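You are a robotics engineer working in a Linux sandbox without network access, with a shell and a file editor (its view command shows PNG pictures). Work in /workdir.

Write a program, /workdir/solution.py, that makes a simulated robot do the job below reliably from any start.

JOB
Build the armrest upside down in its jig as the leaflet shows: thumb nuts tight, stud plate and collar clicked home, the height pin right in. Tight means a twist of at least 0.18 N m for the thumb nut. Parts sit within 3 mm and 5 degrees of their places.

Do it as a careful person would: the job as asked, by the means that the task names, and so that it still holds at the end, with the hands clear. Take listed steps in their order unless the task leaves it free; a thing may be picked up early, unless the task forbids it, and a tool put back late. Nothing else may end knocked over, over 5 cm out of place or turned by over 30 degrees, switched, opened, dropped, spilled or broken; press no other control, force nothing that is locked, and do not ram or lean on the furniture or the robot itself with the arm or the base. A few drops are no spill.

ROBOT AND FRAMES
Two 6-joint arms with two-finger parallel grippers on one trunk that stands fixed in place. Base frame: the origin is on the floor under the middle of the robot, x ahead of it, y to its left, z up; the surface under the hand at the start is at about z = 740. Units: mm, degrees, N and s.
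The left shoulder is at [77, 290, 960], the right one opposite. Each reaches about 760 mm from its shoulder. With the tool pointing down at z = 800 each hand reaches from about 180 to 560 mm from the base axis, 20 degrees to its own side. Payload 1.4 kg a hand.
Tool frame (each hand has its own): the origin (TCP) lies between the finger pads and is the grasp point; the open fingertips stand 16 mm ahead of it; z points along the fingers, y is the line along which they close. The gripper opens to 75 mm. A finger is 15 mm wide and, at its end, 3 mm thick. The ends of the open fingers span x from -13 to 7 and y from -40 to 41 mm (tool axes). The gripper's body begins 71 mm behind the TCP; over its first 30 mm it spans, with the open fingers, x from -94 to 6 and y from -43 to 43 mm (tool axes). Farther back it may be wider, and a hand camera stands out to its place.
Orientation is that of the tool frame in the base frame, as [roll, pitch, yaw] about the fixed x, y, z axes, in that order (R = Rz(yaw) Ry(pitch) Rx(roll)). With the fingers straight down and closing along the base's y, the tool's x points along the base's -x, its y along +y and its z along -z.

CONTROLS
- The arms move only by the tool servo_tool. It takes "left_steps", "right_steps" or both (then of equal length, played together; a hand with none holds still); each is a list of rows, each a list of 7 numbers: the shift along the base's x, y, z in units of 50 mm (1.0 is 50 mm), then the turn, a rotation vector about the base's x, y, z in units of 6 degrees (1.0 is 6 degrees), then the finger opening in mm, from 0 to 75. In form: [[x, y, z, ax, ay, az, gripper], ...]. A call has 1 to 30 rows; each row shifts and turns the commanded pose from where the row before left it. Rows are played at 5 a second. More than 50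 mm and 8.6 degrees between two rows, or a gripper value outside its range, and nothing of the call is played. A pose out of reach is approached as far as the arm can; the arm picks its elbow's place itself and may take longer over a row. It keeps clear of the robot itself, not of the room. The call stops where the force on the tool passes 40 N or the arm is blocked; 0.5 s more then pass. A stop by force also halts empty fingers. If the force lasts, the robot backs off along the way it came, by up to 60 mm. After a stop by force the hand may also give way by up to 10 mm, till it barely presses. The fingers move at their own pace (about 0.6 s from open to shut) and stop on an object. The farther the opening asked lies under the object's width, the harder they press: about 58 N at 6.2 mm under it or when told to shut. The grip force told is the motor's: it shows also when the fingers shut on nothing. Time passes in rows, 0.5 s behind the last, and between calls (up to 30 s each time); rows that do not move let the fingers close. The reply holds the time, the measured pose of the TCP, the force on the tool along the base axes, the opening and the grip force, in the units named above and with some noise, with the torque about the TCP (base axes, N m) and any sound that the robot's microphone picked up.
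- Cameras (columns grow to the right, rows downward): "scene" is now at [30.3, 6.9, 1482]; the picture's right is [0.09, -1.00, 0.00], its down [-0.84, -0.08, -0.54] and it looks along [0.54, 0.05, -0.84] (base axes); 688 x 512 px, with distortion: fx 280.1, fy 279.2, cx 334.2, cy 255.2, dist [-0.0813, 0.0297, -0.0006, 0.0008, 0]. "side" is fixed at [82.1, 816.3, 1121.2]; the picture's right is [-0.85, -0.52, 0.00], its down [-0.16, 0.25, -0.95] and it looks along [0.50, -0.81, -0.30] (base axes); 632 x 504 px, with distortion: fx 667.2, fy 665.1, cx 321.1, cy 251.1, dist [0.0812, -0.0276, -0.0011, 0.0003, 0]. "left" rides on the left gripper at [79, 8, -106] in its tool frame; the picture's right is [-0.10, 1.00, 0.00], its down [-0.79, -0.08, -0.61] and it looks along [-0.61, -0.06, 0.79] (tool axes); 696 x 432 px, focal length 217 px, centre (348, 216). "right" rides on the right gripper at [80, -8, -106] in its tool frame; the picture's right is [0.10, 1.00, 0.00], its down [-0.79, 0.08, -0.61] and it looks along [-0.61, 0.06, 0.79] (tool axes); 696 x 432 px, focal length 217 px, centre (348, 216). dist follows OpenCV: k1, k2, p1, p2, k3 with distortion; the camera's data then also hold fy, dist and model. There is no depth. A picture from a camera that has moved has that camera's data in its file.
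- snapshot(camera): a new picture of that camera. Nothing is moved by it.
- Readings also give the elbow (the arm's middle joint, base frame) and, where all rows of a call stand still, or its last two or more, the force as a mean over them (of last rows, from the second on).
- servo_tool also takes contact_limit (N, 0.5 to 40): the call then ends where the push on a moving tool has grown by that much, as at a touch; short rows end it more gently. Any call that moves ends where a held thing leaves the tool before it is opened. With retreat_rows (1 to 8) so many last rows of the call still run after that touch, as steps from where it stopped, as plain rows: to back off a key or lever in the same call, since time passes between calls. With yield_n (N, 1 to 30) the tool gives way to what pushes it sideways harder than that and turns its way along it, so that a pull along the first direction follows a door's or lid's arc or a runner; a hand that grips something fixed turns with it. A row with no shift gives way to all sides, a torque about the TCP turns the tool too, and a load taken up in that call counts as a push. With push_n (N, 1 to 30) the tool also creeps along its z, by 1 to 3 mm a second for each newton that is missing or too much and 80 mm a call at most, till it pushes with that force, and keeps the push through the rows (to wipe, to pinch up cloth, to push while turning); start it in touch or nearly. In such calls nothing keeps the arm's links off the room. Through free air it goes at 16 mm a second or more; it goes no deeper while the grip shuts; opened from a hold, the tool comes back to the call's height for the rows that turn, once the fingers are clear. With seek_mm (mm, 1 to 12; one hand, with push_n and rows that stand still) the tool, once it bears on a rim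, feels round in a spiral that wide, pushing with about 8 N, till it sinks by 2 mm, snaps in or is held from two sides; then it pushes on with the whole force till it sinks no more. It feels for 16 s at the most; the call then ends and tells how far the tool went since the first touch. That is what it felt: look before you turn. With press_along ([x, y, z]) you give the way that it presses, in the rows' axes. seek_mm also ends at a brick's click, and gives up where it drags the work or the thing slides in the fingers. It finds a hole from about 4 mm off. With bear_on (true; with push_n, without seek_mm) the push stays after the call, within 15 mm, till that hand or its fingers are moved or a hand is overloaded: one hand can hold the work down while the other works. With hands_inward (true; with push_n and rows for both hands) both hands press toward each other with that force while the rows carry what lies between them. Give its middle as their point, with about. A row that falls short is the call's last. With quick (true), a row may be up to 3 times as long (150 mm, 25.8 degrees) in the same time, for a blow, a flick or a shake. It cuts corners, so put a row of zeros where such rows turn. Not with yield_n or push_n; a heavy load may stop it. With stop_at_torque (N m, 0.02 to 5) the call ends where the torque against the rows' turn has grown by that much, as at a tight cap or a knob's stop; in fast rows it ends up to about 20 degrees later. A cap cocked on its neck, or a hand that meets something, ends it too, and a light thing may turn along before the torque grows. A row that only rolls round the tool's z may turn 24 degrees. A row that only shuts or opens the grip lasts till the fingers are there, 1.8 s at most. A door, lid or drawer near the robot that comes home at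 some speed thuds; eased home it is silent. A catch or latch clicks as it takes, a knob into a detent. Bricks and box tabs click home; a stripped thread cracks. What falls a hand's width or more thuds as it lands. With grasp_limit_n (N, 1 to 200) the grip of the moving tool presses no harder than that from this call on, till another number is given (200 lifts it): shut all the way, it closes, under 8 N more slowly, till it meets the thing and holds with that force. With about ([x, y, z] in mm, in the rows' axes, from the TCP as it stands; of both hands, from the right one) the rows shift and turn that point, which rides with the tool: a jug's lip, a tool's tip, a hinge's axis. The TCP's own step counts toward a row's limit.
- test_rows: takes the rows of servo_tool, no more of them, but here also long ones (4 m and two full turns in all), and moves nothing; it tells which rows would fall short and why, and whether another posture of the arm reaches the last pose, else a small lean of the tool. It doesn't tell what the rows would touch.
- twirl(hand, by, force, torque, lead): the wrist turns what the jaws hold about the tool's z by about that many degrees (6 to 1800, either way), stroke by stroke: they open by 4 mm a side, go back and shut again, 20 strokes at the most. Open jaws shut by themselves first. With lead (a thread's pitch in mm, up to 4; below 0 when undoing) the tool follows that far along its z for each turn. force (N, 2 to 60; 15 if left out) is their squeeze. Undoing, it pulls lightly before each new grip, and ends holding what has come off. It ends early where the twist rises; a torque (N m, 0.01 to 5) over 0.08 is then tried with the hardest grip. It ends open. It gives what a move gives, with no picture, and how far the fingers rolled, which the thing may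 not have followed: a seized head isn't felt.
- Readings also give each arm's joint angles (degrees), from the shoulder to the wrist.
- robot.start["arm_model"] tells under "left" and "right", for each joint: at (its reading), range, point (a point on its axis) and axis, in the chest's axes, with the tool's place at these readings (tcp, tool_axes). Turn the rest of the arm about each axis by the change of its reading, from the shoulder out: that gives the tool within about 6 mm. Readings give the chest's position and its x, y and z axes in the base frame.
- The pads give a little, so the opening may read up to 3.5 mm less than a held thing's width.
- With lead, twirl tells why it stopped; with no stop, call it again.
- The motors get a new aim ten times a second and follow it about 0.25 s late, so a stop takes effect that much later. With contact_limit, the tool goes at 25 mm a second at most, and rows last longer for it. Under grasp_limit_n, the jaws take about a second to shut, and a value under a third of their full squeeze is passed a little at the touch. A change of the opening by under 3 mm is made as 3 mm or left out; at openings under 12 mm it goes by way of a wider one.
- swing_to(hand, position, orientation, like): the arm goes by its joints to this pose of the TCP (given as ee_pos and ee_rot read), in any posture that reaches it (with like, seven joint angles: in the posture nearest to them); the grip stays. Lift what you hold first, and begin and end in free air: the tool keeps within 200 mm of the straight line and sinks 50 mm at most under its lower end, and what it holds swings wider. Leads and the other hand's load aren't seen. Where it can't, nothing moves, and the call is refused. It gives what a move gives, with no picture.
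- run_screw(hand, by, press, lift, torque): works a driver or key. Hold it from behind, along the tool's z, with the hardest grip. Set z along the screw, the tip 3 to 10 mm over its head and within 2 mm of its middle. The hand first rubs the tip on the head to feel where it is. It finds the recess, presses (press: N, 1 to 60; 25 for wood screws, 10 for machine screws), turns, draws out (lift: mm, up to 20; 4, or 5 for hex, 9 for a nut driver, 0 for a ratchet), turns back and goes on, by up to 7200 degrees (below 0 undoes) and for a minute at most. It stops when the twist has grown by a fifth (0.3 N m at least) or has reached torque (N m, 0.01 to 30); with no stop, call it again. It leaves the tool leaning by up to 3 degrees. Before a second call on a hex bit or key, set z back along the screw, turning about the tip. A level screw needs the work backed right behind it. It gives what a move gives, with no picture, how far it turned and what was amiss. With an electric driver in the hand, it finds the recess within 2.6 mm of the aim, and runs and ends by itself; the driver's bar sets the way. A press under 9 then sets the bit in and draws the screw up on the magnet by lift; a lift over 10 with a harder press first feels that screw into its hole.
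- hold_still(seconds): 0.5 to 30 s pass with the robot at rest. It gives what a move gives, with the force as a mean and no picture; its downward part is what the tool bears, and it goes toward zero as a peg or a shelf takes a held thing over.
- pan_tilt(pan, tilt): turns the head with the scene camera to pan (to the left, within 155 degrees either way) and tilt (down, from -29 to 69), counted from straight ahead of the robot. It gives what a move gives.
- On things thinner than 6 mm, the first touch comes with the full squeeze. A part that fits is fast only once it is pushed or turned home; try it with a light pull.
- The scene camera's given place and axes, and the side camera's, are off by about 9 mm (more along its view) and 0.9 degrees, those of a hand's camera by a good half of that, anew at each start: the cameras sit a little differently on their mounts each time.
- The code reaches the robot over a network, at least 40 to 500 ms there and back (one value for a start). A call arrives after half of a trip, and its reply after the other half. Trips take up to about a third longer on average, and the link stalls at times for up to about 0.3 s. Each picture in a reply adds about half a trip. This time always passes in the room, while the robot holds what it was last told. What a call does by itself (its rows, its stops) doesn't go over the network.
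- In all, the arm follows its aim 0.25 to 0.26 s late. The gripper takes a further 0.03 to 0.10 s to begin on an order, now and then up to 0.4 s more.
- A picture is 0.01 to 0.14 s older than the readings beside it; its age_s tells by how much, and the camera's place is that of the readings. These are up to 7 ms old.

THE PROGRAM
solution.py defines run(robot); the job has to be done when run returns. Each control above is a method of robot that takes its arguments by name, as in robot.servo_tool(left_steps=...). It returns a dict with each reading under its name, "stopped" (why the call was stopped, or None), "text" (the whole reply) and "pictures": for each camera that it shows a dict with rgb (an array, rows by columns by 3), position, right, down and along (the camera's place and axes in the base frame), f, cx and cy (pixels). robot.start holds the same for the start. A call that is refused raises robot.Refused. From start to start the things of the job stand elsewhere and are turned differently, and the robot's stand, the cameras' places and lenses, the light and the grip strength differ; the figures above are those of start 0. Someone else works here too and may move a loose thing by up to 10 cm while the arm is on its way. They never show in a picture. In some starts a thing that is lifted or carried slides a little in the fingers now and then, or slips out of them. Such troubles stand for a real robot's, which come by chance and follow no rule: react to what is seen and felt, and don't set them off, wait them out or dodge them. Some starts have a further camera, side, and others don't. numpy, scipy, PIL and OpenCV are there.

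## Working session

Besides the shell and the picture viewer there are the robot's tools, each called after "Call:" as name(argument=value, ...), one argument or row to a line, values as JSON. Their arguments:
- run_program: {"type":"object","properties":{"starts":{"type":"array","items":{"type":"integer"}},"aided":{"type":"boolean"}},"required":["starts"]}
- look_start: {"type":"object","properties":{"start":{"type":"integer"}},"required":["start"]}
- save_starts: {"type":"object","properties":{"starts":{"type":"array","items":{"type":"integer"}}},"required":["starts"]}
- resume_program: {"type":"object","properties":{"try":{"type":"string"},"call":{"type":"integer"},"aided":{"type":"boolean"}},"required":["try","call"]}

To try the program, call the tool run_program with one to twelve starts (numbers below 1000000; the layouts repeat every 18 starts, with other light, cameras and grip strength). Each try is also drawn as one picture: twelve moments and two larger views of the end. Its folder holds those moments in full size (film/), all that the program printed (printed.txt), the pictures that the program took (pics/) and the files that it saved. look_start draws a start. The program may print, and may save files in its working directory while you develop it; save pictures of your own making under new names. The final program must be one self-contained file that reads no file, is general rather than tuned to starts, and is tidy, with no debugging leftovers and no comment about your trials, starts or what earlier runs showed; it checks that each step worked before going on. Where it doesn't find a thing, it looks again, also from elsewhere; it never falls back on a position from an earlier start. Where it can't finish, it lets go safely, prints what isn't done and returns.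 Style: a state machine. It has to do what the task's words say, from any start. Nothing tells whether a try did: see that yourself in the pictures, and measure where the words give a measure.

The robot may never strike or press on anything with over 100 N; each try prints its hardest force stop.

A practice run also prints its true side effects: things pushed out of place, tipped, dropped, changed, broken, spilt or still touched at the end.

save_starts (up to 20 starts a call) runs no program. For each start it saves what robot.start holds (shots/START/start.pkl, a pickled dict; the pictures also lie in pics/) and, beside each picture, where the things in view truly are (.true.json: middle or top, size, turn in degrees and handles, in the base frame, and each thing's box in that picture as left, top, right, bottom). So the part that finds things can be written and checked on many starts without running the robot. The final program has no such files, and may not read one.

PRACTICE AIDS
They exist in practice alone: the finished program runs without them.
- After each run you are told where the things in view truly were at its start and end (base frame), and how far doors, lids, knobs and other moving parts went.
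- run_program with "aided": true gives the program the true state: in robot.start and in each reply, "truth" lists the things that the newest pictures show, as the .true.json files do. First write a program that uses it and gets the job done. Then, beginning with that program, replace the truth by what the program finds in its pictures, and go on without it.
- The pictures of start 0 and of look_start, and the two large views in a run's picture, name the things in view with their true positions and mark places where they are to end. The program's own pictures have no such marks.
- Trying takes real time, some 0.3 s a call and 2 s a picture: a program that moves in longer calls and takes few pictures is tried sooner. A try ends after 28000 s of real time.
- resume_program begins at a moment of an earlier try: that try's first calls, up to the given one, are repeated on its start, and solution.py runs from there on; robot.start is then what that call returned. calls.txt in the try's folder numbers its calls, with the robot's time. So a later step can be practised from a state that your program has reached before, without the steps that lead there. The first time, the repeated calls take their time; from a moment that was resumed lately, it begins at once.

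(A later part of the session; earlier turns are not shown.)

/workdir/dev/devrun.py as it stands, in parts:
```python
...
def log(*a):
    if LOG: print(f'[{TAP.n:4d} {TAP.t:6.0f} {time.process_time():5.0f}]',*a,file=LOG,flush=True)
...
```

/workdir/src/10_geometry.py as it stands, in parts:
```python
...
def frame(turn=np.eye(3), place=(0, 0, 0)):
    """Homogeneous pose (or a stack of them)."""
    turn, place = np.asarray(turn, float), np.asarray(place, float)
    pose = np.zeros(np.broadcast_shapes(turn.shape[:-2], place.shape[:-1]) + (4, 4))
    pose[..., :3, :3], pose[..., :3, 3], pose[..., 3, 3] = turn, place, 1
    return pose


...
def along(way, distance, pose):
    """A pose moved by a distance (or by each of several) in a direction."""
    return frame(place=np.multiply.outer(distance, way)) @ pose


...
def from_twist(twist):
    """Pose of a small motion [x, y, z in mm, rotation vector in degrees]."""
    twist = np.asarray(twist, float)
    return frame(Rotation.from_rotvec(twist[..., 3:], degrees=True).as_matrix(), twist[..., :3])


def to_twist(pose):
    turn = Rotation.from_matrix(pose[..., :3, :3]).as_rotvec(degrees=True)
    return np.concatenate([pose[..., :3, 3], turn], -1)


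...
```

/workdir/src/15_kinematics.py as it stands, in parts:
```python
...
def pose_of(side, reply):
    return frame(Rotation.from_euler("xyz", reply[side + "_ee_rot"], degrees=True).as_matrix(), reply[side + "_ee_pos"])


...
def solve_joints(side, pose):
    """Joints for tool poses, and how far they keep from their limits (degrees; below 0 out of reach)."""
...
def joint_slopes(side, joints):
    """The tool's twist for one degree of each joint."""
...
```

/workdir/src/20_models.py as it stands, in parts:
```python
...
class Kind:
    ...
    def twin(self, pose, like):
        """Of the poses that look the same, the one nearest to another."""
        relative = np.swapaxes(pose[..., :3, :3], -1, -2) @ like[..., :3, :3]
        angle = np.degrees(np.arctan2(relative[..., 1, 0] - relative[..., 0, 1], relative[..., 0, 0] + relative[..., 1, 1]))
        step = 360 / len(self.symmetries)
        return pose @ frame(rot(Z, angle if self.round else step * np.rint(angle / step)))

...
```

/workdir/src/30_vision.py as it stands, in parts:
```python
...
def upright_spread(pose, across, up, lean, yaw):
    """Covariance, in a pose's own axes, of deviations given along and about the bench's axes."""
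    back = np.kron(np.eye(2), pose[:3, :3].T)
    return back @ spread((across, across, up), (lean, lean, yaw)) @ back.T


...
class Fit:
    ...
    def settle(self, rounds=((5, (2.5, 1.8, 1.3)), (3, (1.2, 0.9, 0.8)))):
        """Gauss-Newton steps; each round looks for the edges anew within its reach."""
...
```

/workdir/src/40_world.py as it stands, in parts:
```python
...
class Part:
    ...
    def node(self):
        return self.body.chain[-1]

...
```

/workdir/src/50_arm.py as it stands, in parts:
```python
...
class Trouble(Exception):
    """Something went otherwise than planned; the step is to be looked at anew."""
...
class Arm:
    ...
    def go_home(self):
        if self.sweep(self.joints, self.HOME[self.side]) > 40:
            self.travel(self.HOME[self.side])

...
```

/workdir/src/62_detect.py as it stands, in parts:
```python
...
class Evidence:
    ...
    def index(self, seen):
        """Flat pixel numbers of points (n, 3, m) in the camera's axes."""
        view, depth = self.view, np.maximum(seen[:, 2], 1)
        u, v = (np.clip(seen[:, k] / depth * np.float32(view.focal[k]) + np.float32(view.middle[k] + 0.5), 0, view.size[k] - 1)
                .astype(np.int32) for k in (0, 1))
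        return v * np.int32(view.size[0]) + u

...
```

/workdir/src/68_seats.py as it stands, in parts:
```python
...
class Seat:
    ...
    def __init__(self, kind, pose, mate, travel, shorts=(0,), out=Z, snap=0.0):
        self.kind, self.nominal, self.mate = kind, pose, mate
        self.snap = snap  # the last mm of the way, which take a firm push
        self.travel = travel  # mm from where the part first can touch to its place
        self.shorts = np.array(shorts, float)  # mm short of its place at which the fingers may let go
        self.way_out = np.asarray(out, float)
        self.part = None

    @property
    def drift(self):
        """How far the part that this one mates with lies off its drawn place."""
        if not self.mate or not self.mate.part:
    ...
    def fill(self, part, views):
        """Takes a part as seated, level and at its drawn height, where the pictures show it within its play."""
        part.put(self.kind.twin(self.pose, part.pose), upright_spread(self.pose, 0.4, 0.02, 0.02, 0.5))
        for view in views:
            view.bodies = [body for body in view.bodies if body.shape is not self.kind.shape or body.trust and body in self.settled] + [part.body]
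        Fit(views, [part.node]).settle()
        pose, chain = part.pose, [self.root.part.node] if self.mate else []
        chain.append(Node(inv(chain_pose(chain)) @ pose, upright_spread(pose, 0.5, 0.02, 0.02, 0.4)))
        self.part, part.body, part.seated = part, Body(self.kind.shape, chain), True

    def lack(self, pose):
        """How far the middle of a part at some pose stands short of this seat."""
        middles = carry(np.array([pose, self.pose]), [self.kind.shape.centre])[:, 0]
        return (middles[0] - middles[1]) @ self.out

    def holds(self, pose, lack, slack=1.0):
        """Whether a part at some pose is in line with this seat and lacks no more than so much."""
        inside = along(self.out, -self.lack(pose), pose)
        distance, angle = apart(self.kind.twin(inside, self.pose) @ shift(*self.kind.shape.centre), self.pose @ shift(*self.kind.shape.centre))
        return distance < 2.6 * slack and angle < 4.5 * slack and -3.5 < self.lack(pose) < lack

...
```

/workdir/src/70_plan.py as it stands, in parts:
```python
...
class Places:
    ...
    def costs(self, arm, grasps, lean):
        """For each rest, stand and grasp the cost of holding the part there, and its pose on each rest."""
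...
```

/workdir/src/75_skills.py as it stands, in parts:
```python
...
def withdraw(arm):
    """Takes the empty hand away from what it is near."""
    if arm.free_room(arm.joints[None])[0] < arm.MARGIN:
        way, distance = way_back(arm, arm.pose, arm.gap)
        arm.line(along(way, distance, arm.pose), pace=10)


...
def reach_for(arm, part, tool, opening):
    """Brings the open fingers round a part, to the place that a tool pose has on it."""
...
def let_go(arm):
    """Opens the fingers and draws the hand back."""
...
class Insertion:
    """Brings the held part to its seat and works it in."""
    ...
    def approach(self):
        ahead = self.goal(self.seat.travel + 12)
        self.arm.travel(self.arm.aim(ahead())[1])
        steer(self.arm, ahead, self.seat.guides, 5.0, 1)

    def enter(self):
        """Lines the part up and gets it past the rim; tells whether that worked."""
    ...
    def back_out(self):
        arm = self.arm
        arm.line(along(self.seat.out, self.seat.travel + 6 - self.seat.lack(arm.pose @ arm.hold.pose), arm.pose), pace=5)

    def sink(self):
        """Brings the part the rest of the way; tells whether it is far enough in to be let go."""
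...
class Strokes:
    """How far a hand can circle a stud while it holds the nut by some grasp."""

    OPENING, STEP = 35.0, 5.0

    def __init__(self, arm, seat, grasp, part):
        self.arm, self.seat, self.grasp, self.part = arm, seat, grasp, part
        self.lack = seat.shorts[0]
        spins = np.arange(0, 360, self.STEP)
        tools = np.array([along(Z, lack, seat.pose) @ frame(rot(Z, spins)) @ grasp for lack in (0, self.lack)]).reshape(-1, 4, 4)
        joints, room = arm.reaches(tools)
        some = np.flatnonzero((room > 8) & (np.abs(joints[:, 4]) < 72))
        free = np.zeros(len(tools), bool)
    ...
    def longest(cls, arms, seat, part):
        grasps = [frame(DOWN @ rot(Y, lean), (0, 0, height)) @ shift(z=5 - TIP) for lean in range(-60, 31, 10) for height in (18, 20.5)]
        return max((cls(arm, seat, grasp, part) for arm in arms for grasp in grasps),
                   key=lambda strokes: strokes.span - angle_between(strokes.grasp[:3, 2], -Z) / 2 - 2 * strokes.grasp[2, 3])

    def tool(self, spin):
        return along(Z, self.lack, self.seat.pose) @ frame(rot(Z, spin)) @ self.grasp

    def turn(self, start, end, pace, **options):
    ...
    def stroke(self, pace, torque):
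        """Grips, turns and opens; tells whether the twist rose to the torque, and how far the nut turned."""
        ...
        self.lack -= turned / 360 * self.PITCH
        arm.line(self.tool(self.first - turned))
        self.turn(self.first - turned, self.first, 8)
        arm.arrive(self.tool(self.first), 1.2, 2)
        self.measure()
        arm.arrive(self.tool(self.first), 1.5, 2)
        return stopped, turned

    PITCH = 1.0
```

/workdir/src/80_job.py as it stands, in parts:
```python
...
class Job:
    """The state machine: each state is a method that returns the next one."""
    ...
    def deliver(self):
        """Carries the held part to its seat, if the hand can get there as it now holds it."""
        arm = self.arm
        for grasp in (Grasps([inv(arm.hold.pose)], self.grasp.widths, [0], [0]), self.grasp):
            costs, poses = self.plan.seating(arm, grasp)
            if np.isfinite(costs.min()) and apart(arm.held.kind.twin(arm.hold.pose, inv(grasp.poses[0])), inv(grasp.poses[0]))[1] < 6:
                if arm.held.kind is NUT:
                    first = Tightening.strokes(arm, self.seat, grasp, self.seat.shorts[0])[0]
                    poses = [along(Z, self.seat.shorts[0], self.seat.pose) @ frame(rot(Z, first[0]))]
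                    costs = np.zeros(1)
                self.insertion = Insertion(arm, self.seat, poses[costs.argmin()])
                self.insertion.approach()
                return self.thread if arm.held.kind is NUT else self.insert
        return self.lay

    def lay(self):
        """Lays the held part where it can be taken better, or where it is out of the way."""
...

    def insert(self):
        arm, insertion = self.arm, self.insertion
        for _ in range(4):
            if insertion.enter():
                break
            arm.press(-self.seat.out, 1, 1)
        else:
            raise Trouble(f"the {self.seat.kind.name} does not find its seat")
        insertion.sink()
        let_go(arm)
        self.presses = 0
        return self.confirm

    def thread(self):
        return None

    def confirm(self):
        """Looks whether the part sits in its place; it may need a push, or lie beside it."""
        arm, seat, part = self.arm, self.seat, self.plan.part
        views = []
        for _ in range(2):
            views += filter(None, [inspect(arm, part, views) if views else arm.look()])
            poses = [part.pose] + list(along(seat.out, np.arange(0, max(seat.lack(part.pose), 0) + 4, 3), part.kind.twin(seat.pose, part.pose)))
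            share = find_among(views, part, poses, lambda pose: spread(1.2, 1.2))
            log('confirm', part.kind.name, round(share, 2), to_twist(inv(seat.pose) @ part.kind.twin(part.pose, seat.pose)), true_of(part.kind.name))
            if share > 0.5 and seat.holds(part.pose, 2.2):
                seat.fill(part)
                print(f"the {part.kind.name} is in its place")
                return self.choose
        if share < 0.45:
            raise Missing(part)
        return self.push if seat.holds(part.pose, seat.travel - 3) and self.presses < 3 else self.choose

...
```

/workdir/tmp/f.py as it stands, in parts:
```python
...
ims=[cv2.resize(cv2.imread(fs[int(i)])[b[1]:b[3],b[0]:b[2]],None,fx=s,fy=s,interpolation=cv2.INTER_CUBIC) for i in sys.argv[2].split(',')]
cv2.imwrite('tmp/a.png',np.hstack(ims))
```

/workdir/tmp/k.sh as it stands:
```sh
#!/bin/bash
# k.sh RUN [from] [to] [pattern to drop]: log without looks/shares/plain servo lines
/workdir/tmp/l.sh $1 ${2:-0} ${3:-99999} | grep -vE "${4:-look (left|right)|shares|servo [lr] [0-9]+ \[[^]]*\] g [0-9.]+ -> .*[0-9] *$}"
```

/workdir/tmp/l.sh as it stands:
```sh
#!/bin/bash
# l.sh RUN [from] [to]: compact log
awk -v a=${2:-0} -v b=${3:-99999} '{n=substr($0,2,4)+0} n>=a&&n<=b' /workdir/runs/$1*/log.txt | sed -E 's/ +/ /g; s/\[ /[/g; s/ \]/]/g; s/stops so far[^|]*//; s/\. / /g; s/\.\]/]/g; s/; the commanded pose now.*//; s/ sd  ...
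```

View /workdir/start0/pics/000_side.png

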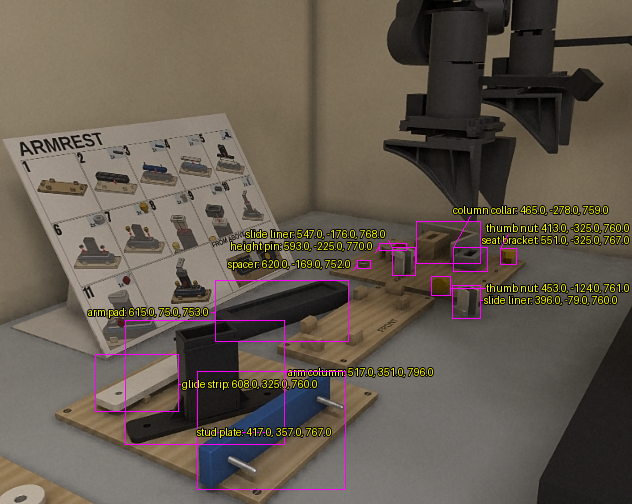

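```bash
cd /workdir; python - <<'EOF'
import re
p='src/68_seats.py'; s=open(p).read()
a=s.index("        part.put(self.kind.twin(self.pose, part.pose), upright_spread(self.pose, 0.4, 0.02, 0.02, 0.5))")
b=s.index("        Fit(views, [part.node]).settle()")
s=s[:a]+"""        part.node.pose = self.kind.twin(self.pose, part.pose)
        part.node.cov = upright_spread(part.pose, 0.4, 0.02, 0.02, 0.5)
"""+s[b:]
s=s.replace("""        self.part = None

    @property
    def drift""","""        self.part = None
        self.loose = kind is NUT

    @property
    def drift""")
open(p,'w').write(s)

p='src/80_job.py'; s=open(p).read()
a=s.index("                if arm.held.kind is NUT:\n                    first")
b=s.index("        return self.lay\n\n    def lay")
s=s[:a]+"""                release = poses[costs.argmin()]
                if arm.held.kind is NUT:
                    strokes = Strokes(arm, self.seat, inv(arm.hold.pose), arm.held)
                    release = strokes.nut(strokes.first) if strokes.span > 0 else release
                self.insertion = Insertion(arm, self.seat, release)
                self.insertion.approach()
                return self.insert
"""+s[b:]
a=s.index("    def insert(self):")
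b=s.index("    def confirm(self):")
s=s[:a]+'''    def insert(self):
        arm, insertion = self.arm, self.insertion
        for _ in range(4):
            if insertion.enter() and insertion.sink():
                let_go(arm)
                self.presses = 0
                return self.confirm
            insertion.back_out()
        raise Trouble(f"the {self.seat.kind.name} does not find its seat")

    def tighten(self):
        """Runs a nut down its stud, stroke by stroke, until it takes the twist."""
        seat, part = self.seat, self.plan.part
        strokes = Strokes.longest(self.arms, seat, part)
        log('strokes', strokes.arm.side, strokes.first, strokes.span, to_twist(strokes.grasp))
        if strokes.span < 15:
            raise Trouble("no room to turn the thumb nut")
        self.arm = strokes.arm
        withdraw(self.arm.other)
        self.arm.other.go_home()
        withdraw(self.arm)
        strokes.begin()
        return None

'''+s[b:]
s=s.replace("""            if share > 0.5 and seat.holds(part.pose, 2.2):
                seat.fill(part)
""","""            if share > 0.5 and seat.loose and seat.holds(part.pose, seat.travel - 3):
                return self.tighten
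            if share > 0.5 and seat.holds(part.pose, 2.2):
                seat.fill(part, views)
""")
open(p,'w').write(s)

p='src/75_skills.py'; s=open(p).read()
s=s.replace("""    def tool(self, spin):
        return along(Z, self.lack, self.seat.pose) @ frame(rot(Z, spin)) @ self.grasp
""","""    def nut(self, spin):
        return along(Z, self.lack, self.seat.pose) @ frame(rot(Z, spin))

    def tool(self, spin):
        return self.nut(spin) @ self.grasp

    def begin(self):
        \"\"\"Brings the open fingers round the nut, at the start of a stroke.\"\"\"
        self.lack = self.seat.lack(self.part.pose)
        self.part.put(self.nut(0), upright_spread(self.seat.pose, 0.4, 0.7, 0.3, 1))
        reach_for(self.arm, self.part, self.tool(self.first), self.OPENING)
""")
s=s.replace("""    OPENING, STEP = 35.0, 5.0
""","""    OPENING, STEP, PITCH = 35.0, 5.0, 1.0
""").replace("""
    PITCH = 1.0
""","")
open(p,'w').write(s)
EOF
cat > solution.py <<'EOF'
import sys; sys.path.insert(0,'/workdir/dev')
from devrun import *
def run(robot):
    robot=begin(robot)
    job=Job(robot); job.run(job.locate)
EOF
python -c "import sys; sys.path.insert(0,'/workdir/dev'); from devrun import *"
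```

```text
(no output)
```

Call:
run_program(
  starts=[13,1],
  aided=true,
)

```text
start 13: the program ran to its end; ended at 891 s after 480 calls; force stops 0; side effects: none; picture: runs/025_start13/film.png
truly, at the start (base frame, mm): arm pad middle [612.0, -7.0, 753.0], turned -85.0 degrees; glide strip middle [608.0, 275.0, 760.0], turned -91.0 degrees; arm column middle [513.0, 273.0, 796.0], turned 96.0 degrees; spacer middle [535.0, -269.0, 752.0], turned -131.0 degrees; slide liner middle [562.0, -207.0, 768.0], turned 7.0 degrees; spacer middle [487.0, -227.0, 752.0], turned 1.0 degrees; slide liner middle [432.0, -218.0, 768.0], turned 88.0 degrees; seat bracket middle [655.0, -305.0, 767.0], turned -166.0 degrees; height pin middle [593.0, -275.0, 770.0], turned -90.0 degrees; stud plate middle [428.0, 273.0, 772.0], turned -90.0 degrees; thumb nut middle [413.0, -315.0, 760.0], turned -90.0 degrees; thumb nut middle [413.0, -375.0, 760.0], turned -90.0 degrees; column collar middle [494.0, -335.0, 759.0], turned -85.0 degrees; lever paddle middle [473.0, 574.0, 768.0], turned 90.0 degrees; height lever middle [413.0, 595.0, 771.0], turned 180.0 degrees; spring guide middle [543.0, 500.0, 756.0], turned -90.0 degrees
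truly, at the end (base frame, mm): arm pad middle [508.0, 0.0, 765.0], turned -90.0 degrees; glide strip middle [508.0, 1.0, 792.0], turned -90.0 degrees; arm column middle [509.0, 0.0, 844.0], turned 91.0 degrees; spacer middle [508.0, 67.0, 806.0], turned -147.0 degrees; slide liner middle [562.0, -207.0, 768.0], turned 7.0 degrees; spacer middle [509.0, -65.0, 806.0], turned -161.0 degrees; slide liner middle [432.0, -218.0, 768.0], turned 88.0 degrees; seat bracket middle [655.0, -305.0, 767.0], turned -166.0 degrees; height pin middle [593.0, -275.0, 770.0], turned -90.0 degrees; stud plate middle [508.0, 0.0, 796.0], turned -90.0 degrees; thumb nut middle [413.0, -315.0, 760.0], turned -90.0 degrees; thumb nut middle [507.0, 66.0, 828.0], turned -96.0 degrees; column collar middle [494.0, -335.0, 759.0], turned -85.0 degrees; leaflet middle [808.0, -1.0, 873.0], turned -93.0 degrees; spring guide middle [543.0, 500.0, 756.0], turned -90.0 degrees
the arm pad is in its place
the stud plate is in its place
the glide strip is in its place
the arm column does not find its seat
the arm column is in its place
the spacer is in its place
the spacer is in its place

start 1: the program ran to its end; ended at 1517 s after 964 calls; force stops 0; side effects: none; picture: runs/025_start1/film.png
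truly, at the start (base frame, mm): arm pad middle [629.0, 59.0, 753.0], turned 93.0 degrees; glide strip middle [608.0, 325.0, 760.0], turned -91.0 degrees; arm column middle [533.0, 331.0, 796.0], turned -91.0 degrees; spacer middle [471.0, -146.0, 752.0], turned -44.0 degrees; slide liner middle [517.0, -199.0, 768.0], turned 23.0 degrees; spacer middle [518.0, -133.0, 752.0], turned -50.0 degrees; slide liner middle [616.0, -153.0, 768.0], turned -43.0 degrees; seat bracket middle [609.0, -336.0, 767.0], turned 115.0 degrees; height pin middle [593.0, -225.0, 770.0], turned -90.0 degrees; stud plate middle [417.0, 316.0, 767.0], turned -76.0 degrees; thumb nut middle [413.0, -265.0, 760.0], turned -90.0 degrees; thumb nut middle [413.0, -325.0, 760.0], turned -90.0 degrees; column collar middle [491.0, -288.0, 759.0], turned 70.0 degrees
truly, at the end (base frame, mm): 
the arm pad is in its place
the stud plate is not where it was
the stud plate is in its place
the glide strip has slipped out of the fingers
the glide strip is in its place
the arm column does not find its seat
the arm column is in its place
the spacer is in its place
the spacer does not find its seat
the spacer does not find its seat
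the spacer does not find its seat
the spacer does not find its seat
the spacer does not find its seat
no place to lay the spacer down
no place to lay the spacer down
no place to lay the spacer down
no place to lay the spacer down
not done: spacer, thumb nut, thumb nut, slide liner, slide liner, column collar, seat bracket, height pin
```

```bash
cd /workdir; W=170 tmp/k.sh 025_start13 150 480 | grep -v "steer\|servo" | head -90
```

```text
[151 305 68] SLIP 1.0901934656524688
[151 305 68] lack [0.22 -3.49 6.17 -0.9 -0.16 0.38] [([511.0, -1.0, 802.0], -89.0, 1)]
[153 312 68] lack [-0.29 -2.41 6.08 -0.61 -0.07 0.33] [([510.0, -2.0, 802.0], -89.0, 1)]
[165 330 69] lack [2.35 -2.02 6.16 -0.26 -0.14 0.25] [([510.0, 1.0, 802.0], -89.0, 1)]
[167 337 70] lack [2.1 -2.21 6.13 -0.57 -0.43 0.52] [([510.0, 1.0, 802.0], -89.0, 1)]
[169 344 70] lack [1.47 0.26 1.61 0.07 -0.34 0.3] [([508.0, 0.0, 797.0], -89.0, 1)]
[171 347 70] lack [1.45 0.27 1.64 0 -0.24 0.3] [([508.0, 0.0, 798.0], -89.0, 1)]
[173 351 70] SLIP 1.4541835885132863
[173 351 70] lack [1.81 -0.05 0.8 -0.01 -0.14 0.35] [([508.0, 0.0, 796.0], -89.0, 0)]
[176 358 71] == STATE confirm stud plate
[177 358 71] confirm stud plate 0.89 [1.56 -0.11 1.04 -0.16 -0.02 0.29] [([508.0, 0.0, 796.0], -89.0, 0)]
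[177 358 71] == STATE choose stud plate
[177 358 73] == STATE pick glide strip
[177 358 73] pick cost 4.623687297649493
[177 358 73] take glide strip grasp [26.57 1.46 16.61 172.69 -1.15 -15.44] skew 6.672779339447768
[177 358 73] reach glide strip left open 49.0 way [-0.06 0.09 0.99] 40.0
[193 379 75] at [-0.25 0.18 -0.44]
[195 381 75] hold [0.21 0.84 2.55 5.1 0.07 -1.03] bias [-0.01 -0.01 0.31 0.1 0.21 0.01] False
[197 383 75] == STATE deliver glide strip
[199 388 76] == STATE insert glide strip
[210 404 77] lack [1.98 -0.4 25.02 0.19 -0.09 0.08] [([508.0, 1.0, 817.0], -89.0, 6)]
[212 409 77] lack [1.72 -0.36 3.37 -0.21 -0.09 0.21] [([508.0, 1.0, 796.0], -89.0, 6)]
[214 413 78] lack [1.75 -0.39 3.11 -0.36 -0.12 0.28] [([508.0, 1.0, 795.0], -89.0, 6)]
[217 418 78] == STATE confirm glide strip
[218 418 78] confirm glide strip 0.95 [1.65 -0.74 0.72 0.37 -0.28 0.11] [([508.0, 1.0, 792.0], -89.0, 0)]
[218 418 78] == STATE choose glide strip
[218 418 78] == STATE pick arm column
[218 418 78] pick cost 1.5871441150689385
[218 418 78] take arm column grasp [-0 5.5 54.53 110.4 110.4 -29.58] skew 0.0
[218 418 78] reach arm column left open 73.4 way [-0.5 -0.06 0.87] 65.0
[229 435 80] at [1.23 0.34 1.07]
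[231 437 80] hold [-1.79 0.05 0.22 -0.03 -0.26 0.09] bias [-0.01 0.01 0.06 -0.13 0.05 -0.03] False
[233 440 80] == STATE deliver arm column
[235 444 81] == STATE insert arm column
[246 462 82] lack [1.43 -1.79 23.71 -0.34 0.03 0.28] [([510.0, 2.0, 868.0], 91.0, 0)]
[248 469 83] lack [-2.6 -6.63 23.96 -1.65 0.07 0.25] [([513.0, -2.0, 868.0], 91.0, 2)]
[250 476 83] lack [-2.97 -6.45 23.96 -1.74 0.11 0.41] [([513.0, -3.0, 868.0], 91.0, 2)]
[262 495 85] lack [1.47 -2.06 23.73 -0.7 0.05 0.03] [([510.0, 2.0, 868.0], 91.0, 1)]
[264 502 85] lack [-2.53 -6.53 23.98 -1.97 0.11 0.02] [([513.0, -2.0, 868.0], 91.0, 2)]
[266 509 85] lack [-3.06 -6.89 24.11 -2.13 0.2 0.21] [([513.0, -3.0, 868.0], 91.0, 2)]
[278 528 87] lack [0.58 -1.85 23.45 -0.52 0.25 0.14] [([510.0, 1.0, 868.0], 91.0, 0)]
[280 535 87] lack [-0.58 -2.06 23.37 -0.67 0.37 0.5] [([510.0, 0.0, 868.0], 92.0, 1)]
[282 542 88] lack [-2.93 -6.45 23.93 -1.77 0.13 0.31] [([513.0, -3.0, 868.0], 91.0, 2)]
[294 561 89] lack [0.7 -1.91 23.48 -0.5 0.23 0.18] [([510.0, 1.0, 868.0], 91.0, 0)]
[296 568 90] lack [-0.58 -2.04 23.11 -0.65 0.55 0.62] [([510.0, 0.0, 868.0], 92.0, 1)]
[298 575 90] lack [-2.51 -6.52 23.94 -1.86 0.14 0.26] [([513.0, -2.0, 868.0], 91.0, 2)]
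[299 576 90] TROUBLE the arm column does not find its seat
[299 576 90] == STATE recover arm column
[301 578 90] == STATE lay arm column
[301 578 91] lay 6.461973160913064 [-250 -180 0 0 0 20]
[311 592 92] laid 0.74 [-250.17 -179.53 -0.09 -0.07 -0.07 19.89] [([258.0, -179.0, 788.0], 20.0, 0)]
[311 592 92] == STATE choose arm column
[311 592 92] == STATE pick arm column
[311 592 92] pick cost 1.5915644191396185
[311 592 92] take arm column grasp [-0 5.5 54.53 110.4 110.4 -29.58] skew 0.0
[311 592 92] reach arm column left open 73.4 way [0 0 1] 70.0
[325 609 94] at [-0.3 0.46 -0.9]
[327 611 94] hold [1.01 0.2 0.44 -0.05 0.24 -0.05] bias [-0.05 -0.02 -0.06 0.12 0.06 -0.04] False
[329 613 95] == STATE deliver arm column
[331 618 95] == STATE insert arm column
[342 635 97] lack [1.89 -0.09 23.85 -0.15 -0.15 0.24] [([509.0, 2.0, 868.0], 91.0, 0)]
[344 642 97] lack [-0.63 0.58 17.43 0.16 -0.04 0.26] [([508.0, 0.0, 862.0], 91.0, 0)]
[346 646 97] lack [-0.11 -0.4 -0.15 -0.39 -0.11 0.23] [([509.0, 0.0, 844.0], 91.0, 0)]
[349 653 97] == STATE confirm arm column
[350 653 98] confirm arm column 0.75 [0.23 -0.51 -0.3 -0.04 0.06 -0.06] [([509.0, 0.0, 844.0], 91.0, 0)]
[350 653 98] == STATE choose arm column
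[350 653 102] == STATE pick spacer
[350 653 102] pick cost 7.909690021383401
[351 662 102] take spacer grasp [7.07 0 18.43 169.14 0 -61.56] skew 0
[351 662 102] reach spacer right open 40.0 way [-0.34 -0.01 0.94] 40.0
[364 679 103] at [0.22 0.18 0.28]
[366 680 104] hold [0.45 -0.04 1.9 -0.02 -0.44 0.01] bias [0.01 0.1 -0.1 0.82 -0.21 -0] False
[368 682 104] == STATE deliver spacer
[371 692 105] == STATE insert spacer
[382 709 106] lack [0.4 1.81 11.94 0.02 0.29 0] [([507.0, 66.0, 818.0], -146.0, 0), ([487.0, -227.0, 752.0], 1.0, 0)]
[384 711 107] lack [0.11 0.94 6.03 0.13 -0.01 0] [([508.0, 66.0, 812.0], -146.0, 0), ([487.0, -227.0, 752.0], 1.0, 0)]
[386 716 107] == STATE confirm spacer
[387 716 107] confirm spacer 0.63 [0.25 0.04 -0.43 -0.18 0.16 0] [([508.0, 66.0, 806.0], -146.0, 0), ([487.0, -227.0, 752.0], 1.0, 0)]
[387 716 107] == STATE choose spacer
[387 716 110] == STATE pick spacer
[387 716 110] pick cost 4.421254895825023
[387 716 110] take spacer grasp [-0 0 18 0 180 0] skew 0
[387 716 110] reach spacer right open 40.0 way [0 -0 1] 40.0
[396 733 112] at [-0.42 0.13 0.72]
[398 734 112] hold [-0.02 0.01 1.25 -0 0.03 0] bias [0.03 0.11 -0.05 0.31 -0.18 -0] False
[400 736 112] == STATE deliver spacer
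[402 743 113] == STATE insert spacer
[409 755 114] lack [2.71 -0.13 17.34 -0.46 -0.39 -0] [([508.0, 66.0, 806.0], -146.0, 0), ([509.0, -64.0, 824.0], -162.0, 1)]
[411 762 114] lack [2.18 -0.19 17.21 -0.51 -0.87 0] [([508.0, 66.0, 806.0], -146.0, 0), ([509.0, -63.0, 824.0], -161.0, 1)]
[413 769 114] lack [2.57 -1.5 17.22 -0.48 -0.98 -0] [([508.0, 66.0, 806.0], -146.0, 0), ([511.0, -63.0, 824.0], -162.0, 1)]
```

```bash
cd /workdir; W=190 tmp/l.sh 025_start13 233 266 | grep -v "shares\|look "
```

```text
[233 440 80] == STATE deliver arm column
[234 444 80] servo l 17 [-5.63 -275.12 68.8 -0.12 -0.22 -5.81] g 0.0 -> [505.9 -0.9 891.7] F [-2.3 2.3 -1.5] T [-0.04 -0.04 -0.03] gap 55.9 52.4 
[235 444 81] steer [1.04 0.64 3.15] [0.5 -0.05 0.14]
[235 444 81] == STATE insert arm column
[236 447 81] servo l 7 [0.19 0.66 -9.64 0.33 -0.04 0.55] g 0.0 -> [505.2 0.5 881.8] F [0 1.7 -0.6] T [-0.02 0.05 -0.02] gap 55.9 52.9 
[237 450 81] servo l 8 [0.62 -0.2 -0.3 -0.37 0.02 -0.04] g 0.0 -> [505.1 -0.4 881.3] F [0.7 -0.3 0.7] T [0.01 0.01 -0.03] gap 55.9 53.0 
[238 450 81] steer [0.24 1.49 1.19] [-0.06 0.08 0.02]
[239 452 81] servo l 8 [0.54 0.23 -0.11 -0.07 -0.14 0.16] g 0.0 -> [505.6 0.5 881.3] F [0.7 -0.1 -0.1] T [0.02 0.02 -0.01] gap 55.9 52.8 
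[240 452 81] steer [0.61 2.2 1.11] [-0.02 0.09 -0.24]
[241 456 81] servo l 8 [0.32 -0.2 -0.09 0.1 -0.15 -0.04] g 0.0 -> [505.1 0.2 880.9] F [-1.2 2.5 -0.3] T [-0.01 0.04 -0.05] gap 55.9 53.1 
[242 456 82] steer [0.17 2.1 0.84] [-0.06 -0.11 0.14]
[243 458 82] servo l 8 [0.57 -0.13 0.01 -0.12 0.06 0.27] g 0.0 -> [507 0 882.1] F [0.1 -0.2 0.1] T [0.02 0.01 -0.03] gap 55.9 52.9 
[244 458 82] steer [1.84 1.49 2.15] [0.05 -0.23 -0.4]
[245 462 82] servo l 11 [-0.42 0.25 -10.06 0.26 0.17 -0.14] g 0.0 -> [506.6 -0 875.3] F [1.7 -0.8 8.7] T [-0.06 0.18 0] gap 55.9 53.2 
[246 462 82] lack [1.43 -1.79 23.71 -0.34 0.03 0.28] [([510.0, 2.0, 868.0], 91.0, 0)]
[247 469 82] servo l 28 [-0 0 -0 0 0 0] g 0.0 -> [511.4 -1.8 875.6] F [1.4 -1.6 6.4] T [0.1 0.09 0] gap 55.9 52.6 
[248 469 83] lack [-2.6 -6.63 23.96 -1.65 0.07 0.25] [([513.0, -2.0, 868.0], 91.0, 2)]
[249 476 83] servo l 28 [-0 0 -0 0 0 0] g 0.0 -> [511 -2.3 875.8] F [2.9 -3.7 5.7] T [0.39 0.1 0.07] gap 55.9 53.1 
[250 476 83] lack [-2.97 -6.45 23.96 -1.74 0.11 0.41] [([513.0, -3.0, 868.0], 91.0, 2)]
[251 478 83] servo l 2 [-0.05 0.14 7.37 -0.02 -0.03 0] g 0.0 -> [507.5 0.2 877.6] F [-3.1 1.7 -1.6] T [0.01 -0.06 -0.02] gap 55.9 53.3 
[252 480 83] servo l 8 [-0.8 0.13 2.11 -0.47 0.62 -0.44] g 0.0 -> [504.8 0.1 880.3] F [-2.7 1.2 -1.3] T [0 0.09 0] gap 55.9 53.2 
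[253 482 83] servo l 8 [1.1 0.19 0.16 0.21 -0.53 0.31] g 0.0 -> [505.8 0.7 881.5] F [-0.6 -0.3 0.1] T [0.01 0.02 -0.01] gap 55.9 53.2 
[254 482 83] steer [0.72 2.29 1.51] [0.02 0.04 -0.15]
[255 486 83] servo l 8 [0.26 -0.23 -0.29 0.1 -0.1 0.07] g 0.0 -> [506.5 0.5 881.2] F [1.2 -0.6 0.1] T [-0.03 0.03 -0.02] gap 55.9 52.8 
[256 486 84] steer [1.3 2.02 1.05] [0.01 0.07 -0.12]
[257 488 84] servo l 8 [-0.09 -0.06 -0.11 0.08 -0.12 0.08] g 0.0 -> [505.9 0.4 880.5] F [-2 2.2 -1.2] T [0.01 0.05 -0.04] gap 55.9 52.9 
[258 488 84] steer [0.8 2.05 0.47] [-0.27 -0.13 -0.2]
[259 491 84] servo l 8 [0.2 -0.09 0.13 -0.12 0.06 -0.12] g 0.0 -> [506.4 0.3 880.9] F [0.4 -0.1 0.1] T [-0.01 0.04 0.03] gap 55.9 53.4 
[260 491 84] steer [1.2 1.95 0.78] [0.05 -0.04 -0.17]
[261 495 84] servo l 11 [-0.04 -0.02 -9.5 0.14 -0.02 0.06] g 0.0 -> [506.5 -0.3 875.3] F [0.5 -0.8 9.3] T [-0.07 0.2 -0.01] gap 55.9 52.9 
[262 495 85] lack [1.47 -2.06 23.73 -0.7 0.05 0.03] [([510.0, 2.0, 868.0], 91.0, 1)]
[263 502 85] servo l 28 [-0 0 -0 0 0 0] g 0.0 -> [511 -2.2 876] F [3.6 -3.6 4.4] T [0.22 0.1 -0.04] gap 55.9 53.3 
[264 502 85] lack [-2.53 -6.53 23.98 -1.97 0.11 0.02] [([513.0, -2.0, 868.0], 91.0, 2)]
[265 509 85] servo l 28 [-0 0 -0 0 0 0] g 0.0 -> [511.4 -2.3 876] F [3.1 -4.5 5.5] T [0.45 0.08 0.12] gap 55.9 52.8 
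[266 509 85] lack [-3.06 -6.89 24.11 -2.13 0.2 0.21] [([513.0, -3.0, 868.0], 91.0, 2)]
```

```bash
cd /workdir; grep -n -A22 "^# 245 " runs/025_start13/raw.txt | cut -c1-260 | head -40
```

```text
3264:# 245 servo_tool {'left_steps': [[0.015, 0.033, 0.141, -0.005, 0.019, -0.106, 0.0], [0.015, 0.033, 0.141, -0.005, 0.019, -0.106, 0.0], [-0.0, -0.0, 0.0, 0.0, -0.0, -0.0, 0.0], [-0.038, -0.062, -0.143, 0.052, -0.009, 0.188, 0.0], [-0.0, 0.0, -0.057, 0.0, 0
3265-time: 462.1
3266-left_ee_pos: [506.6, -0.0, 875.3]
3267-left_ee_rot: [-177.3, 29.8, -175.7]
3268-left_contact_force: [1.7, -0.8, 8.7]
3269-left_torque: [-0.06, 0.18, 0.0]
3270-left_finger_gap: 55.9
3271-left_grip_force: 53.2
3272-left_joint angles: [36.3, 48.1, 0.0, 62.1, 44.6, 106.7, 36.2]
3273-left_elbow: [234.1, 171.8, 1136.1]
3274-right_ee_pos: [250.4, -316.4, 987.2]
3275-right_ee_rot: [179.9, 7.2, 174.4]
3276-right_contact_force: [0.2, 1.0, 0.5]
3277-right_torque: [-0.04, -0.01, 0.03]
3278-right_finger_gap: 74.8
3279-right_grip_force: 0.1
3280-right_joint angles: [-5.0, -14.8, 0.0, 114.9, 72.6, 90.0, 0.5]
3281-right_elbow: [12.9, -296.1, 1215.0]
3282-left joints allow a turn about the tool's z of: [160.0, -80.0]
3283-chest position: [-0.3, -0.0, 960.0]
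3284-chest axes: [[1.0, 0.0, 0.0002], [0.0, 1.0, 0.0], [-0.0002, 0.0, 1.0]]
3285-head pan, tilt: [-3.0, 57.1]
3286-# 246 snapshot {'camera': 'left'} 
```

```bash
cd /workdir; cat > tmp/stiff.py <<'EOF'
import sys,re,ast; sys.path.insert(0,'/workdir/dev')
from devrun import *
def calls(run):
    txt=open(glob.glob(f'/workdir/runs/{run}*/raw.txt')[0]).read()
    for blk in txt.split('\n# ') :
        blk=blk.lstrip('# ')
        head,*rest=blk.split('\n')
        n,name,kw=head.split(' ',2)
        d={'n':int(n),'name':name,'kw':ast.literal_eval(kw.strip()),'text':'\n'.join(rest)}
        for l in rest:
            if ': ' in l:
                k,v=l.split(': ',1)
                try: d[k]=ast.literal_eval(v)
                except Exception: pass
        yield d
if __name__=='__main__':
  rows=[]
  for run in ('025_start13','025_start1'):
    prev={}
    for d in calls(run):
        if d['name']!='servo_tool': continue
        for side in SIDES:
            if side+'_steps' in d['kw']:
                st=np.array(d['kw'][side+'_steps'])[:,:6]*[50,50,50,6,6,6]
                read=pose_of(side,d); q=solve_joints(side,read)[0]
                J=joint_slopes(side,q)  # tool axes, mm/deg, deg/deg
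                w=np.r_[read[:3,:3].T@d[side+'_contact_force'],read[:3,:3].T@d[side+'_torque']]
                tau=J[:3].T@w[:3]/1000*57.3+J[3:].T@w[3:]
                plain=len(d['kw'])==1 and 'stopped' not in d['text']
                if plain and side in prev and np.abs(st.sum(0)).max()<15 and np.abs(st[:,3:]).sum()<6:
                    r0,q0,t0=prev[side]
                    c=r0.copy(); c[:3,3]+=st[:,:3].sum(0); c[:3,:3]=from_twist(st.sum(0))[:3,:3]@c[:3,:3]
                    dq=solve_joints(side,c)[0]-q
                    if abs(d[side+'_finger_gap']-prev[side+'gap'])<1: rows.append(np.r_[dq,tau-t0])
                prev[side]=(read,q,tau); prev[side+'gap']=d[side+'_finger_gap']
  rows=np.array(rows); print(len(rows))
  for j in range(6):
    x,y=rows[:,j],rows[:,6+j]; k=x@y/(x@x); print(j,'Nm/deg',round(k,3),'Nm/rad',round(k*57.3),'sd dq',x.std().round(2),'res',(y-k*x).std().round(3),'sd tau',y.std().round(2))
EOF
timeout 200 python tmp/stiff.py
```

```text
466
0 Nm/deg -0.135 Nm/rad -8 sd dq 0.1 res 0.484 sd tau 0.48
1 Nm/deg -1.123 Nm/rad -64 sd dq 0.32 res 1.187 sd tau 1.24
2 Nm/deg -0.152 Nm/rad -9 sd dq 0.58 res 1.106 sd tau 1.11
3 Nm/deg 0.114 Nm/rad 7 sd dq 0.45 res 0.698 sd tau 0.7
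4 Nm/deg -0.047 Nm/rad -3 sd dq 0.3 res 0.154 sd tau 0.15
5 Nm/deg -0.065 Nm/rad -4 sd dq 0.21 res 0.125 sd tau 0.13
```

```bash
cd /workdir; cat >> tmp/stiff.py <<'EOF'
  import matplotlib; matplotlib.use('Agg'); import matplotlib.pyplot as plt
  f,ax=plt.subplots(2,3,figsize=(11,7))
  for j in range(6): ax.flat[j].plot(rows[:,j],rows[:,6+j],'.',ms=3)
  plt.savefig('tmp/a.png',dpi=70)
EOF
timeout 200 python tmp/stiff.py 2>&1 | tail -1
```

```text
ModuleNotFoundError: No module named 'matplotlib'
```

```bash
cd /workdir; sed -i '/import matplotlib/,$d' tmp/stiff.py; cat >> tmp/stiff.py <<'EOF'
  big=rows[np.abs(rows[:,7])>2.2]; print(len(big)); print(big[:28])
EOF
timeout 200 python tmp/stiff.py 2>&1 | tail -30
```

```text
5 Nm/deg -0.065 Nm/rad -4 sd dq 0.21 res 0.125 sd tau 0.13
42
[[ 0.18 -0.27 -0.22  0.65 -0.03  0.09 -1.    2.22  1.38  0.33  0.11 -0.08]
 [-0.11  0.4  -0.13  0.05 -0.06 -0.09 -0.16 -3.6  -2.38 -0.8   0.1   0.13]
 [-0.02 -0.28 -0.36  0.42  0.02 -0.06  0.27  3.87  2.5   0.74 -0.05 -0.08]
 [-0.06  0.39 -0.39  0.15 -0.1  -0.02 -0.02 -3.67 -2.18 -0.44 -0.01  0.08]
 [ 0.06 -0.03  0.6  -0.65  0.19  0.    0.11 -2.96 -1.72 -0.36  0.06  0.03]
 [ 0.06  0.19  0.38 -0.48  0.15  0.1   0.24 -4.5  -3.1  -0.9  -0.1  -0.11]
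 [ 0.01 -0.2  -0.59 -0.31 -0.    0.02  0.53  4.12  4.1   2.05  0.18  0.15]
 [ 0.15  0.55 -0.24  0.19  0.33 -0.12 -0.32 -4.71 -3.   -0.68  0.04 -0.05]
 [ 0.1  -0.24  0.23  1.04  0.72 -0.02 -0.36  2.26  0.57 -0.53 -0.04  0.06]
 [-0.02 -0.21 -0.56 -0.28 -0.09 -0.02  0.76  3.9   3.99  2.02  0.12  0.16]
 [ 0.07  0.4   0.04 -0.03  0.12  0.02  0.17 -3.36 -2.25 -0.59 -0.14 -0.17]
 [-0.05 -0.29 -0.16 -0.38 -0.2   0.05  1.11  3.69  3.3   1.45 -0.01  0.13]
 [-0.09  0.37  0.1  -0.02  0.04 -0.07  0.13 -3.15 -1.82 -0.25 -0.15 -0.09]
 [-0.01 -0.25 -0.5  -0.41 -0.1   0.1   0.53  3.47  3.27  1.5   0.13  0.05]
 [-0.    0.2   0.71 -1.05  0.09  0.04 -0.67 -4.82 -3.95 -1.62  0.12 -0.17]
 [ 0.06 -0.64  0.15  0.32 -0.09  0.29  0.39  4.05  2.31  0.28 -0.02 -0.02]
 [-0.03  0.51  0.06 -0.07  0.3   0.   -0.18 -3.94 -3.37 -1.59 -0.28  0.26]
 [ 0.1   0.26 -0.55  0.54  0.27  0.29  0.71  2.64  2.76  1.65 -0.02 -0.32]
 [-0.02 -0.57  0.5  -0.08 -0.28  0.18  0.66  2.25  2.11  1.12 -0.06 -0.26]
 [-0.04  0.4   0.28 -0.56  0.06 -0.26  0.52 -3.   -1.4  -0.13 -0.02  0.1 ]
 [ 0.12 -0.21 -0.2   0.63 -0.04  0.09 -0.55  2.47  0.97 -0.07  0.08 -0.06]
 [ 0.    0.56 -0.13 -0.24  0.11  0.17 -0.4  -2.21 -0.6   0.17  0.32  0.06]
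 [ 0.01  0.75 -0.16 -0.07 -0.26  0.15  0.47 -3.55 -1.58 -0.2   0.36  0.1 ]
 [ 0.11 -0.57 -0.17  0.93 -0.04  0.18 -0.7   3.27  0.62 -0.39 -0.4   0.04]
 [ 0.09  0.39 -0.6   0.61 -0.18 -0.11  0.53 -2.73 -1.75 -0.34  0.14 -0.16]
 [ 0.01  0.22  0.37 -0.66  0.02 -0.08  0.46 -2.98 -1.45  0.15 -0.18  0.05]
 [-0.07 -0.22 -0.49  0.11  0.03  0.03  0.78  4.16  3.18  1.1  -0.17  0.11]
 [-0.03  0.18  0.47 -0.55  0.13 -0.11 -0.47 -2.73 -1.66 -0.22  0.16 -0.06]]
```

```bash
cd /workdir; cat > tmp/stiff2.py <<'EOF'
import sys; sys.path.insert(0,'/workdir/tmp')
from stiff import *
rows=[]
for run in ('025_start13','025_start1'):
    L=[d for d in calls(run) if d['name']=='servo_tool']
    for i,d in enumerate(L):
        for side in SIDES:
            if len(d['kw'].get(side+'_steps',[]))==28 and len(d['kw'])==1 and len(L[i-1]['kw'].get(side+'_steps',[]))in(10,11,12):
                st=np.array(L[i-1]['kw'][side+'_steps'])[:,:6]*[50,50,50,6,6,6]
                r0=pose_of(side,L[i-2]); c=r0.copy(); c[:3,3]+=st[:,:3].sum(0); c[:3,:3]=from_twist(st.sum(0))[:3,:3]@c[:3,:3]
                read=pose_of(side,d); q=solve_joints(side,read)[0]; J=joint_slopes(side,q)
                w=np.r_[read[:3,:3].T@d[side+'_contact_force'],read[:3,:3].T@d[side+'_torque']]
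                tau=J[:3].T@w[:3]/1000*57.3+J[3:].T@w[3:]
                k=np.array([9,9,5,1.5,1,1.]); Jb=read[:3,:3]@J[:3]; C=Jb@np.diag(1/k)@Jb.T
                dx=read[:3,3]-c[:3,3]
                print(d['n'],side[0],'dq',q-solve_joints(side,c)[0],'tau',tau,'dx',dx,'model',C[:,2]/C[2,2]*dx[2])
EOF
timeout 200 python tmp/stiff2.py 2>&1 | tail -40
```

```text
80 l dq [-0.07  0.04 -0.19 -0.28  0.59 -0.53] tau [-0.25  0.06 -0.13 -0.1   0.18 -0.03] dx [ 0.25 -2.65  1.75] model [ 0.96 -0.79  1.75]
96 l dq [-0.09  0.08  0.17 -0.71  0.3  -0.36] tau [-0.59  0.79  0.83  0.4   0.14 -0.05] dx [ 0.15 -1.95 -0.2 ] model [-0.12  0.09 -0.2 ]
134 l dq [-0.   -0.16 -0.35  0.28 -0.13  0.01] tau [ 0.13 -3.13 -2.45 -1.16 -0.05  0.17] dx [ 0.95 -0.15  2.95] model [ 1.39 -1.09  2.95]
150 l dq [-0.03 -0.37  0.46 -0.8   0.09 -0.23] tau [-0.11 -2.28 -1.91 -1.03  0.03  0.13] dx [ 1.45 -1.65  1.45] model [ 0.69 -0.54  1.45]
166 l dq [-0.06 -0.19 -0.12  0.17 -0.58 -0.35] tau [-0.12 -3.18 -1.95 -0.49  0.04  0.04] dx [0.7  0.8  2.05] model [ 0.97 -0.76  2.05]
247 l dq [-0.15  0.01 -0.43 -0.78 -0.93 -0.05] tau [-0.3  -3.39 -2.49 -0.83 -0.07 -0.03] dx [ 4.8  -2.    3.65] model [ 1.89 -1.09  3.65]
263 l dq [-0.25 -0.32  0.03 -1.24 -1.04  0.14] tau [-0.58 -2.51 -2.54 -1.28 -0.01 -0.03] dx [ 4.65 -2.45  4.7 ] model [ 2.44 -1.41  4.7 ]
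279 l dq [-0.1  -0.24 -0.23  0.04 -0.33 -0.47] tau [-0.26 -3.73 -2.52 -0.65 -0.04 -0.17] dx [ 1.   -1.05  3.5 ] model [ 1.82 -1.07  3.5 ]
295 l dq [ 0.02 -0.33 -0.03 -0.14 -0.2  -0.58] tau [-0.88 -3.62 -2.13 -0.42  0.42 -0.21] dx [ 1.4  -0.55  3.45] model [ 1.8  -1.06  3.45]
343 l dq [-0.06  0.43 -0.84  0.72  0.   -0.33] tau [-0.09  0.02 -0.25 -0.26  0.06 -0.05] dx [-0.1  -0.9  -0.05] model [-0.03  0.02 -0.05]
410 r dq [-0.06 -0.78  0.52 -0.49 -0.57 -0.29] tau [ 0.29 -0.62  0.45  0.94 -0.14 -0.15] dx [0.65 1.5  4.8 ] model [2.04 1.75 4.8 ]
426 r dq [ 0.14 -0.17  0.06 -0.02  0.38 -0.15] tau [ 0.3   0.62  1.22  1.09 -0.04 -0.21] dx [-0.1   0.15  0.9 ] model [0.38 0.32 0.9 ]
460 r dq [-0.04 -0.29  0.23 -0.79  0.32 -0.33] tau [-0.86  0.85  1.65  1.49  0.31 -0.24] dx [2.6  0.6  2.85] model [1.3  0.75 2.85]
91 l dq [-0.08 -0.2  -0.07 -0.08 -0.02  0.16] tau [-0.28  0.48  0.63  0.32  0.02 -0.03] dx [ 1.05 -1.05  2.15] model [ 1.5  -0.92  2.15]
127 l dq [-0.13 -0.19  0.34 -0.88  0.3  -0.34] tau [-0.49  0.47 -0.13 -0.19 -0.06  0.07] dx [ 0.2 -2.1  1.6] model [ 1.01 -0.64  1.6 ]
332 l dq [-0.   -0.07 -0.58  0.1  -0.39  0.02] tau [-0.58 -4.23 -2.99 -0.81  0.11 -0.06] dx [ 2.55 -0.2   3.55] model [ 1.87 -0.99  3.55]
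348 l dq [-0.16 -0.29 -0.18 -0.43 -0.58  0.07] tau [-0.69 -3.4  -2.69 -0.96  0.15 -0.02] dx [ 2.7  -1.3   3.85] model [ 2.03 -1.08  3.85]
364 l dq [ 0.05 -0.34 -0.03 -0.28 -0.31  0.09] tau [-0.49 -1.07  0.29  0.95  0.14  0.09] dx [2.2  0.3  3.35] model [ 1.77 -0.94  3.35]
380 l dq [-0.22 -0.37 -0.14 -0.2  -0.5  -0.08] tau [-0.2  -3.8  -2.94 -1.01 -0.   -0.04] dx [ 1.45 -1.55  4.15] model [ 2.19 -1.17  4.15]
504 r dq [-0.01  0.07 -0.41  0.06 -0.9  -0.13] tau [ 0.2   0.18  0.78  0.8  -0.08 -0.17] dx [0.2 2.6 2.7] model [0.87 1.1  2.7 ]
520 r dq [ 0.15 -0.49  0.87 -0.96 -0.74  0.05] tau [ 0.73  0.72  1.33  1.1  -0.13 -0.21] dx [-0.75  3.25  1.7 ] model [0.56 0.7  1.7 ]
536 r dq [-0.15 -0.36  0.51 -1.11 -1.09 -0.21] tau [-0.38 -0.44 -0.26 -0.06 -0.    0.02] dx [1.9  2.4  2.85] model [0.94 1.17 2.85]
552 r dq [-0.19 -0.29  0.77 -0.71 -1.09  0.07] tau [ 0.33  0.07  1.03  1.14 -0.11 -0.25] dx [-0.25  1.05  0.85] model [0.28 0.35 0.85]
602 r dq [ 0.   -0.27  0.09 -0.17 -0.98 -0.53] tau [ 0.17  1.27  1.71  1.21  0.09 -0.29] dx [-0.75  2.6   3.45] model [1.19 1.43 3.45]
618 r dq [ 0.06 -0.39  0.3  -0.01 -0.77 -0.2 ] tau [ 0.69 -0.4   0.96  1.34 -0.27 -0.3 ] dx [-1.75  2.05  3.05] model [1.05 1.27 3.05]
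628 r dq [-0.07 -0.42  0.45 -0.12 -1.3  -0.15] tau [ 0.38 -0.61  0.52  0.95 -0.24 -0.22] dx [-1.85  2.25  3.4 ] model [1.16 1.41 3.4 ]
644 r dq [-0.09 -0.64  1.04 -0.61 -1.18 -0.55] tau [-0.66 -0.22  0.85  1.11  0.09 -0.21] dx [-2.15  1.65  2.5 ] model [0.86 1.04 2.5 ]
703 r dq [ 0.18 -0.2   0.12 -0.49 -0.41  0.44] tau [ 0.93  0.31  1.18  1.19 -0.23 -0.26] dx [0.55 3.25 2.  ] model [0.68 0.82 2.  ]
```

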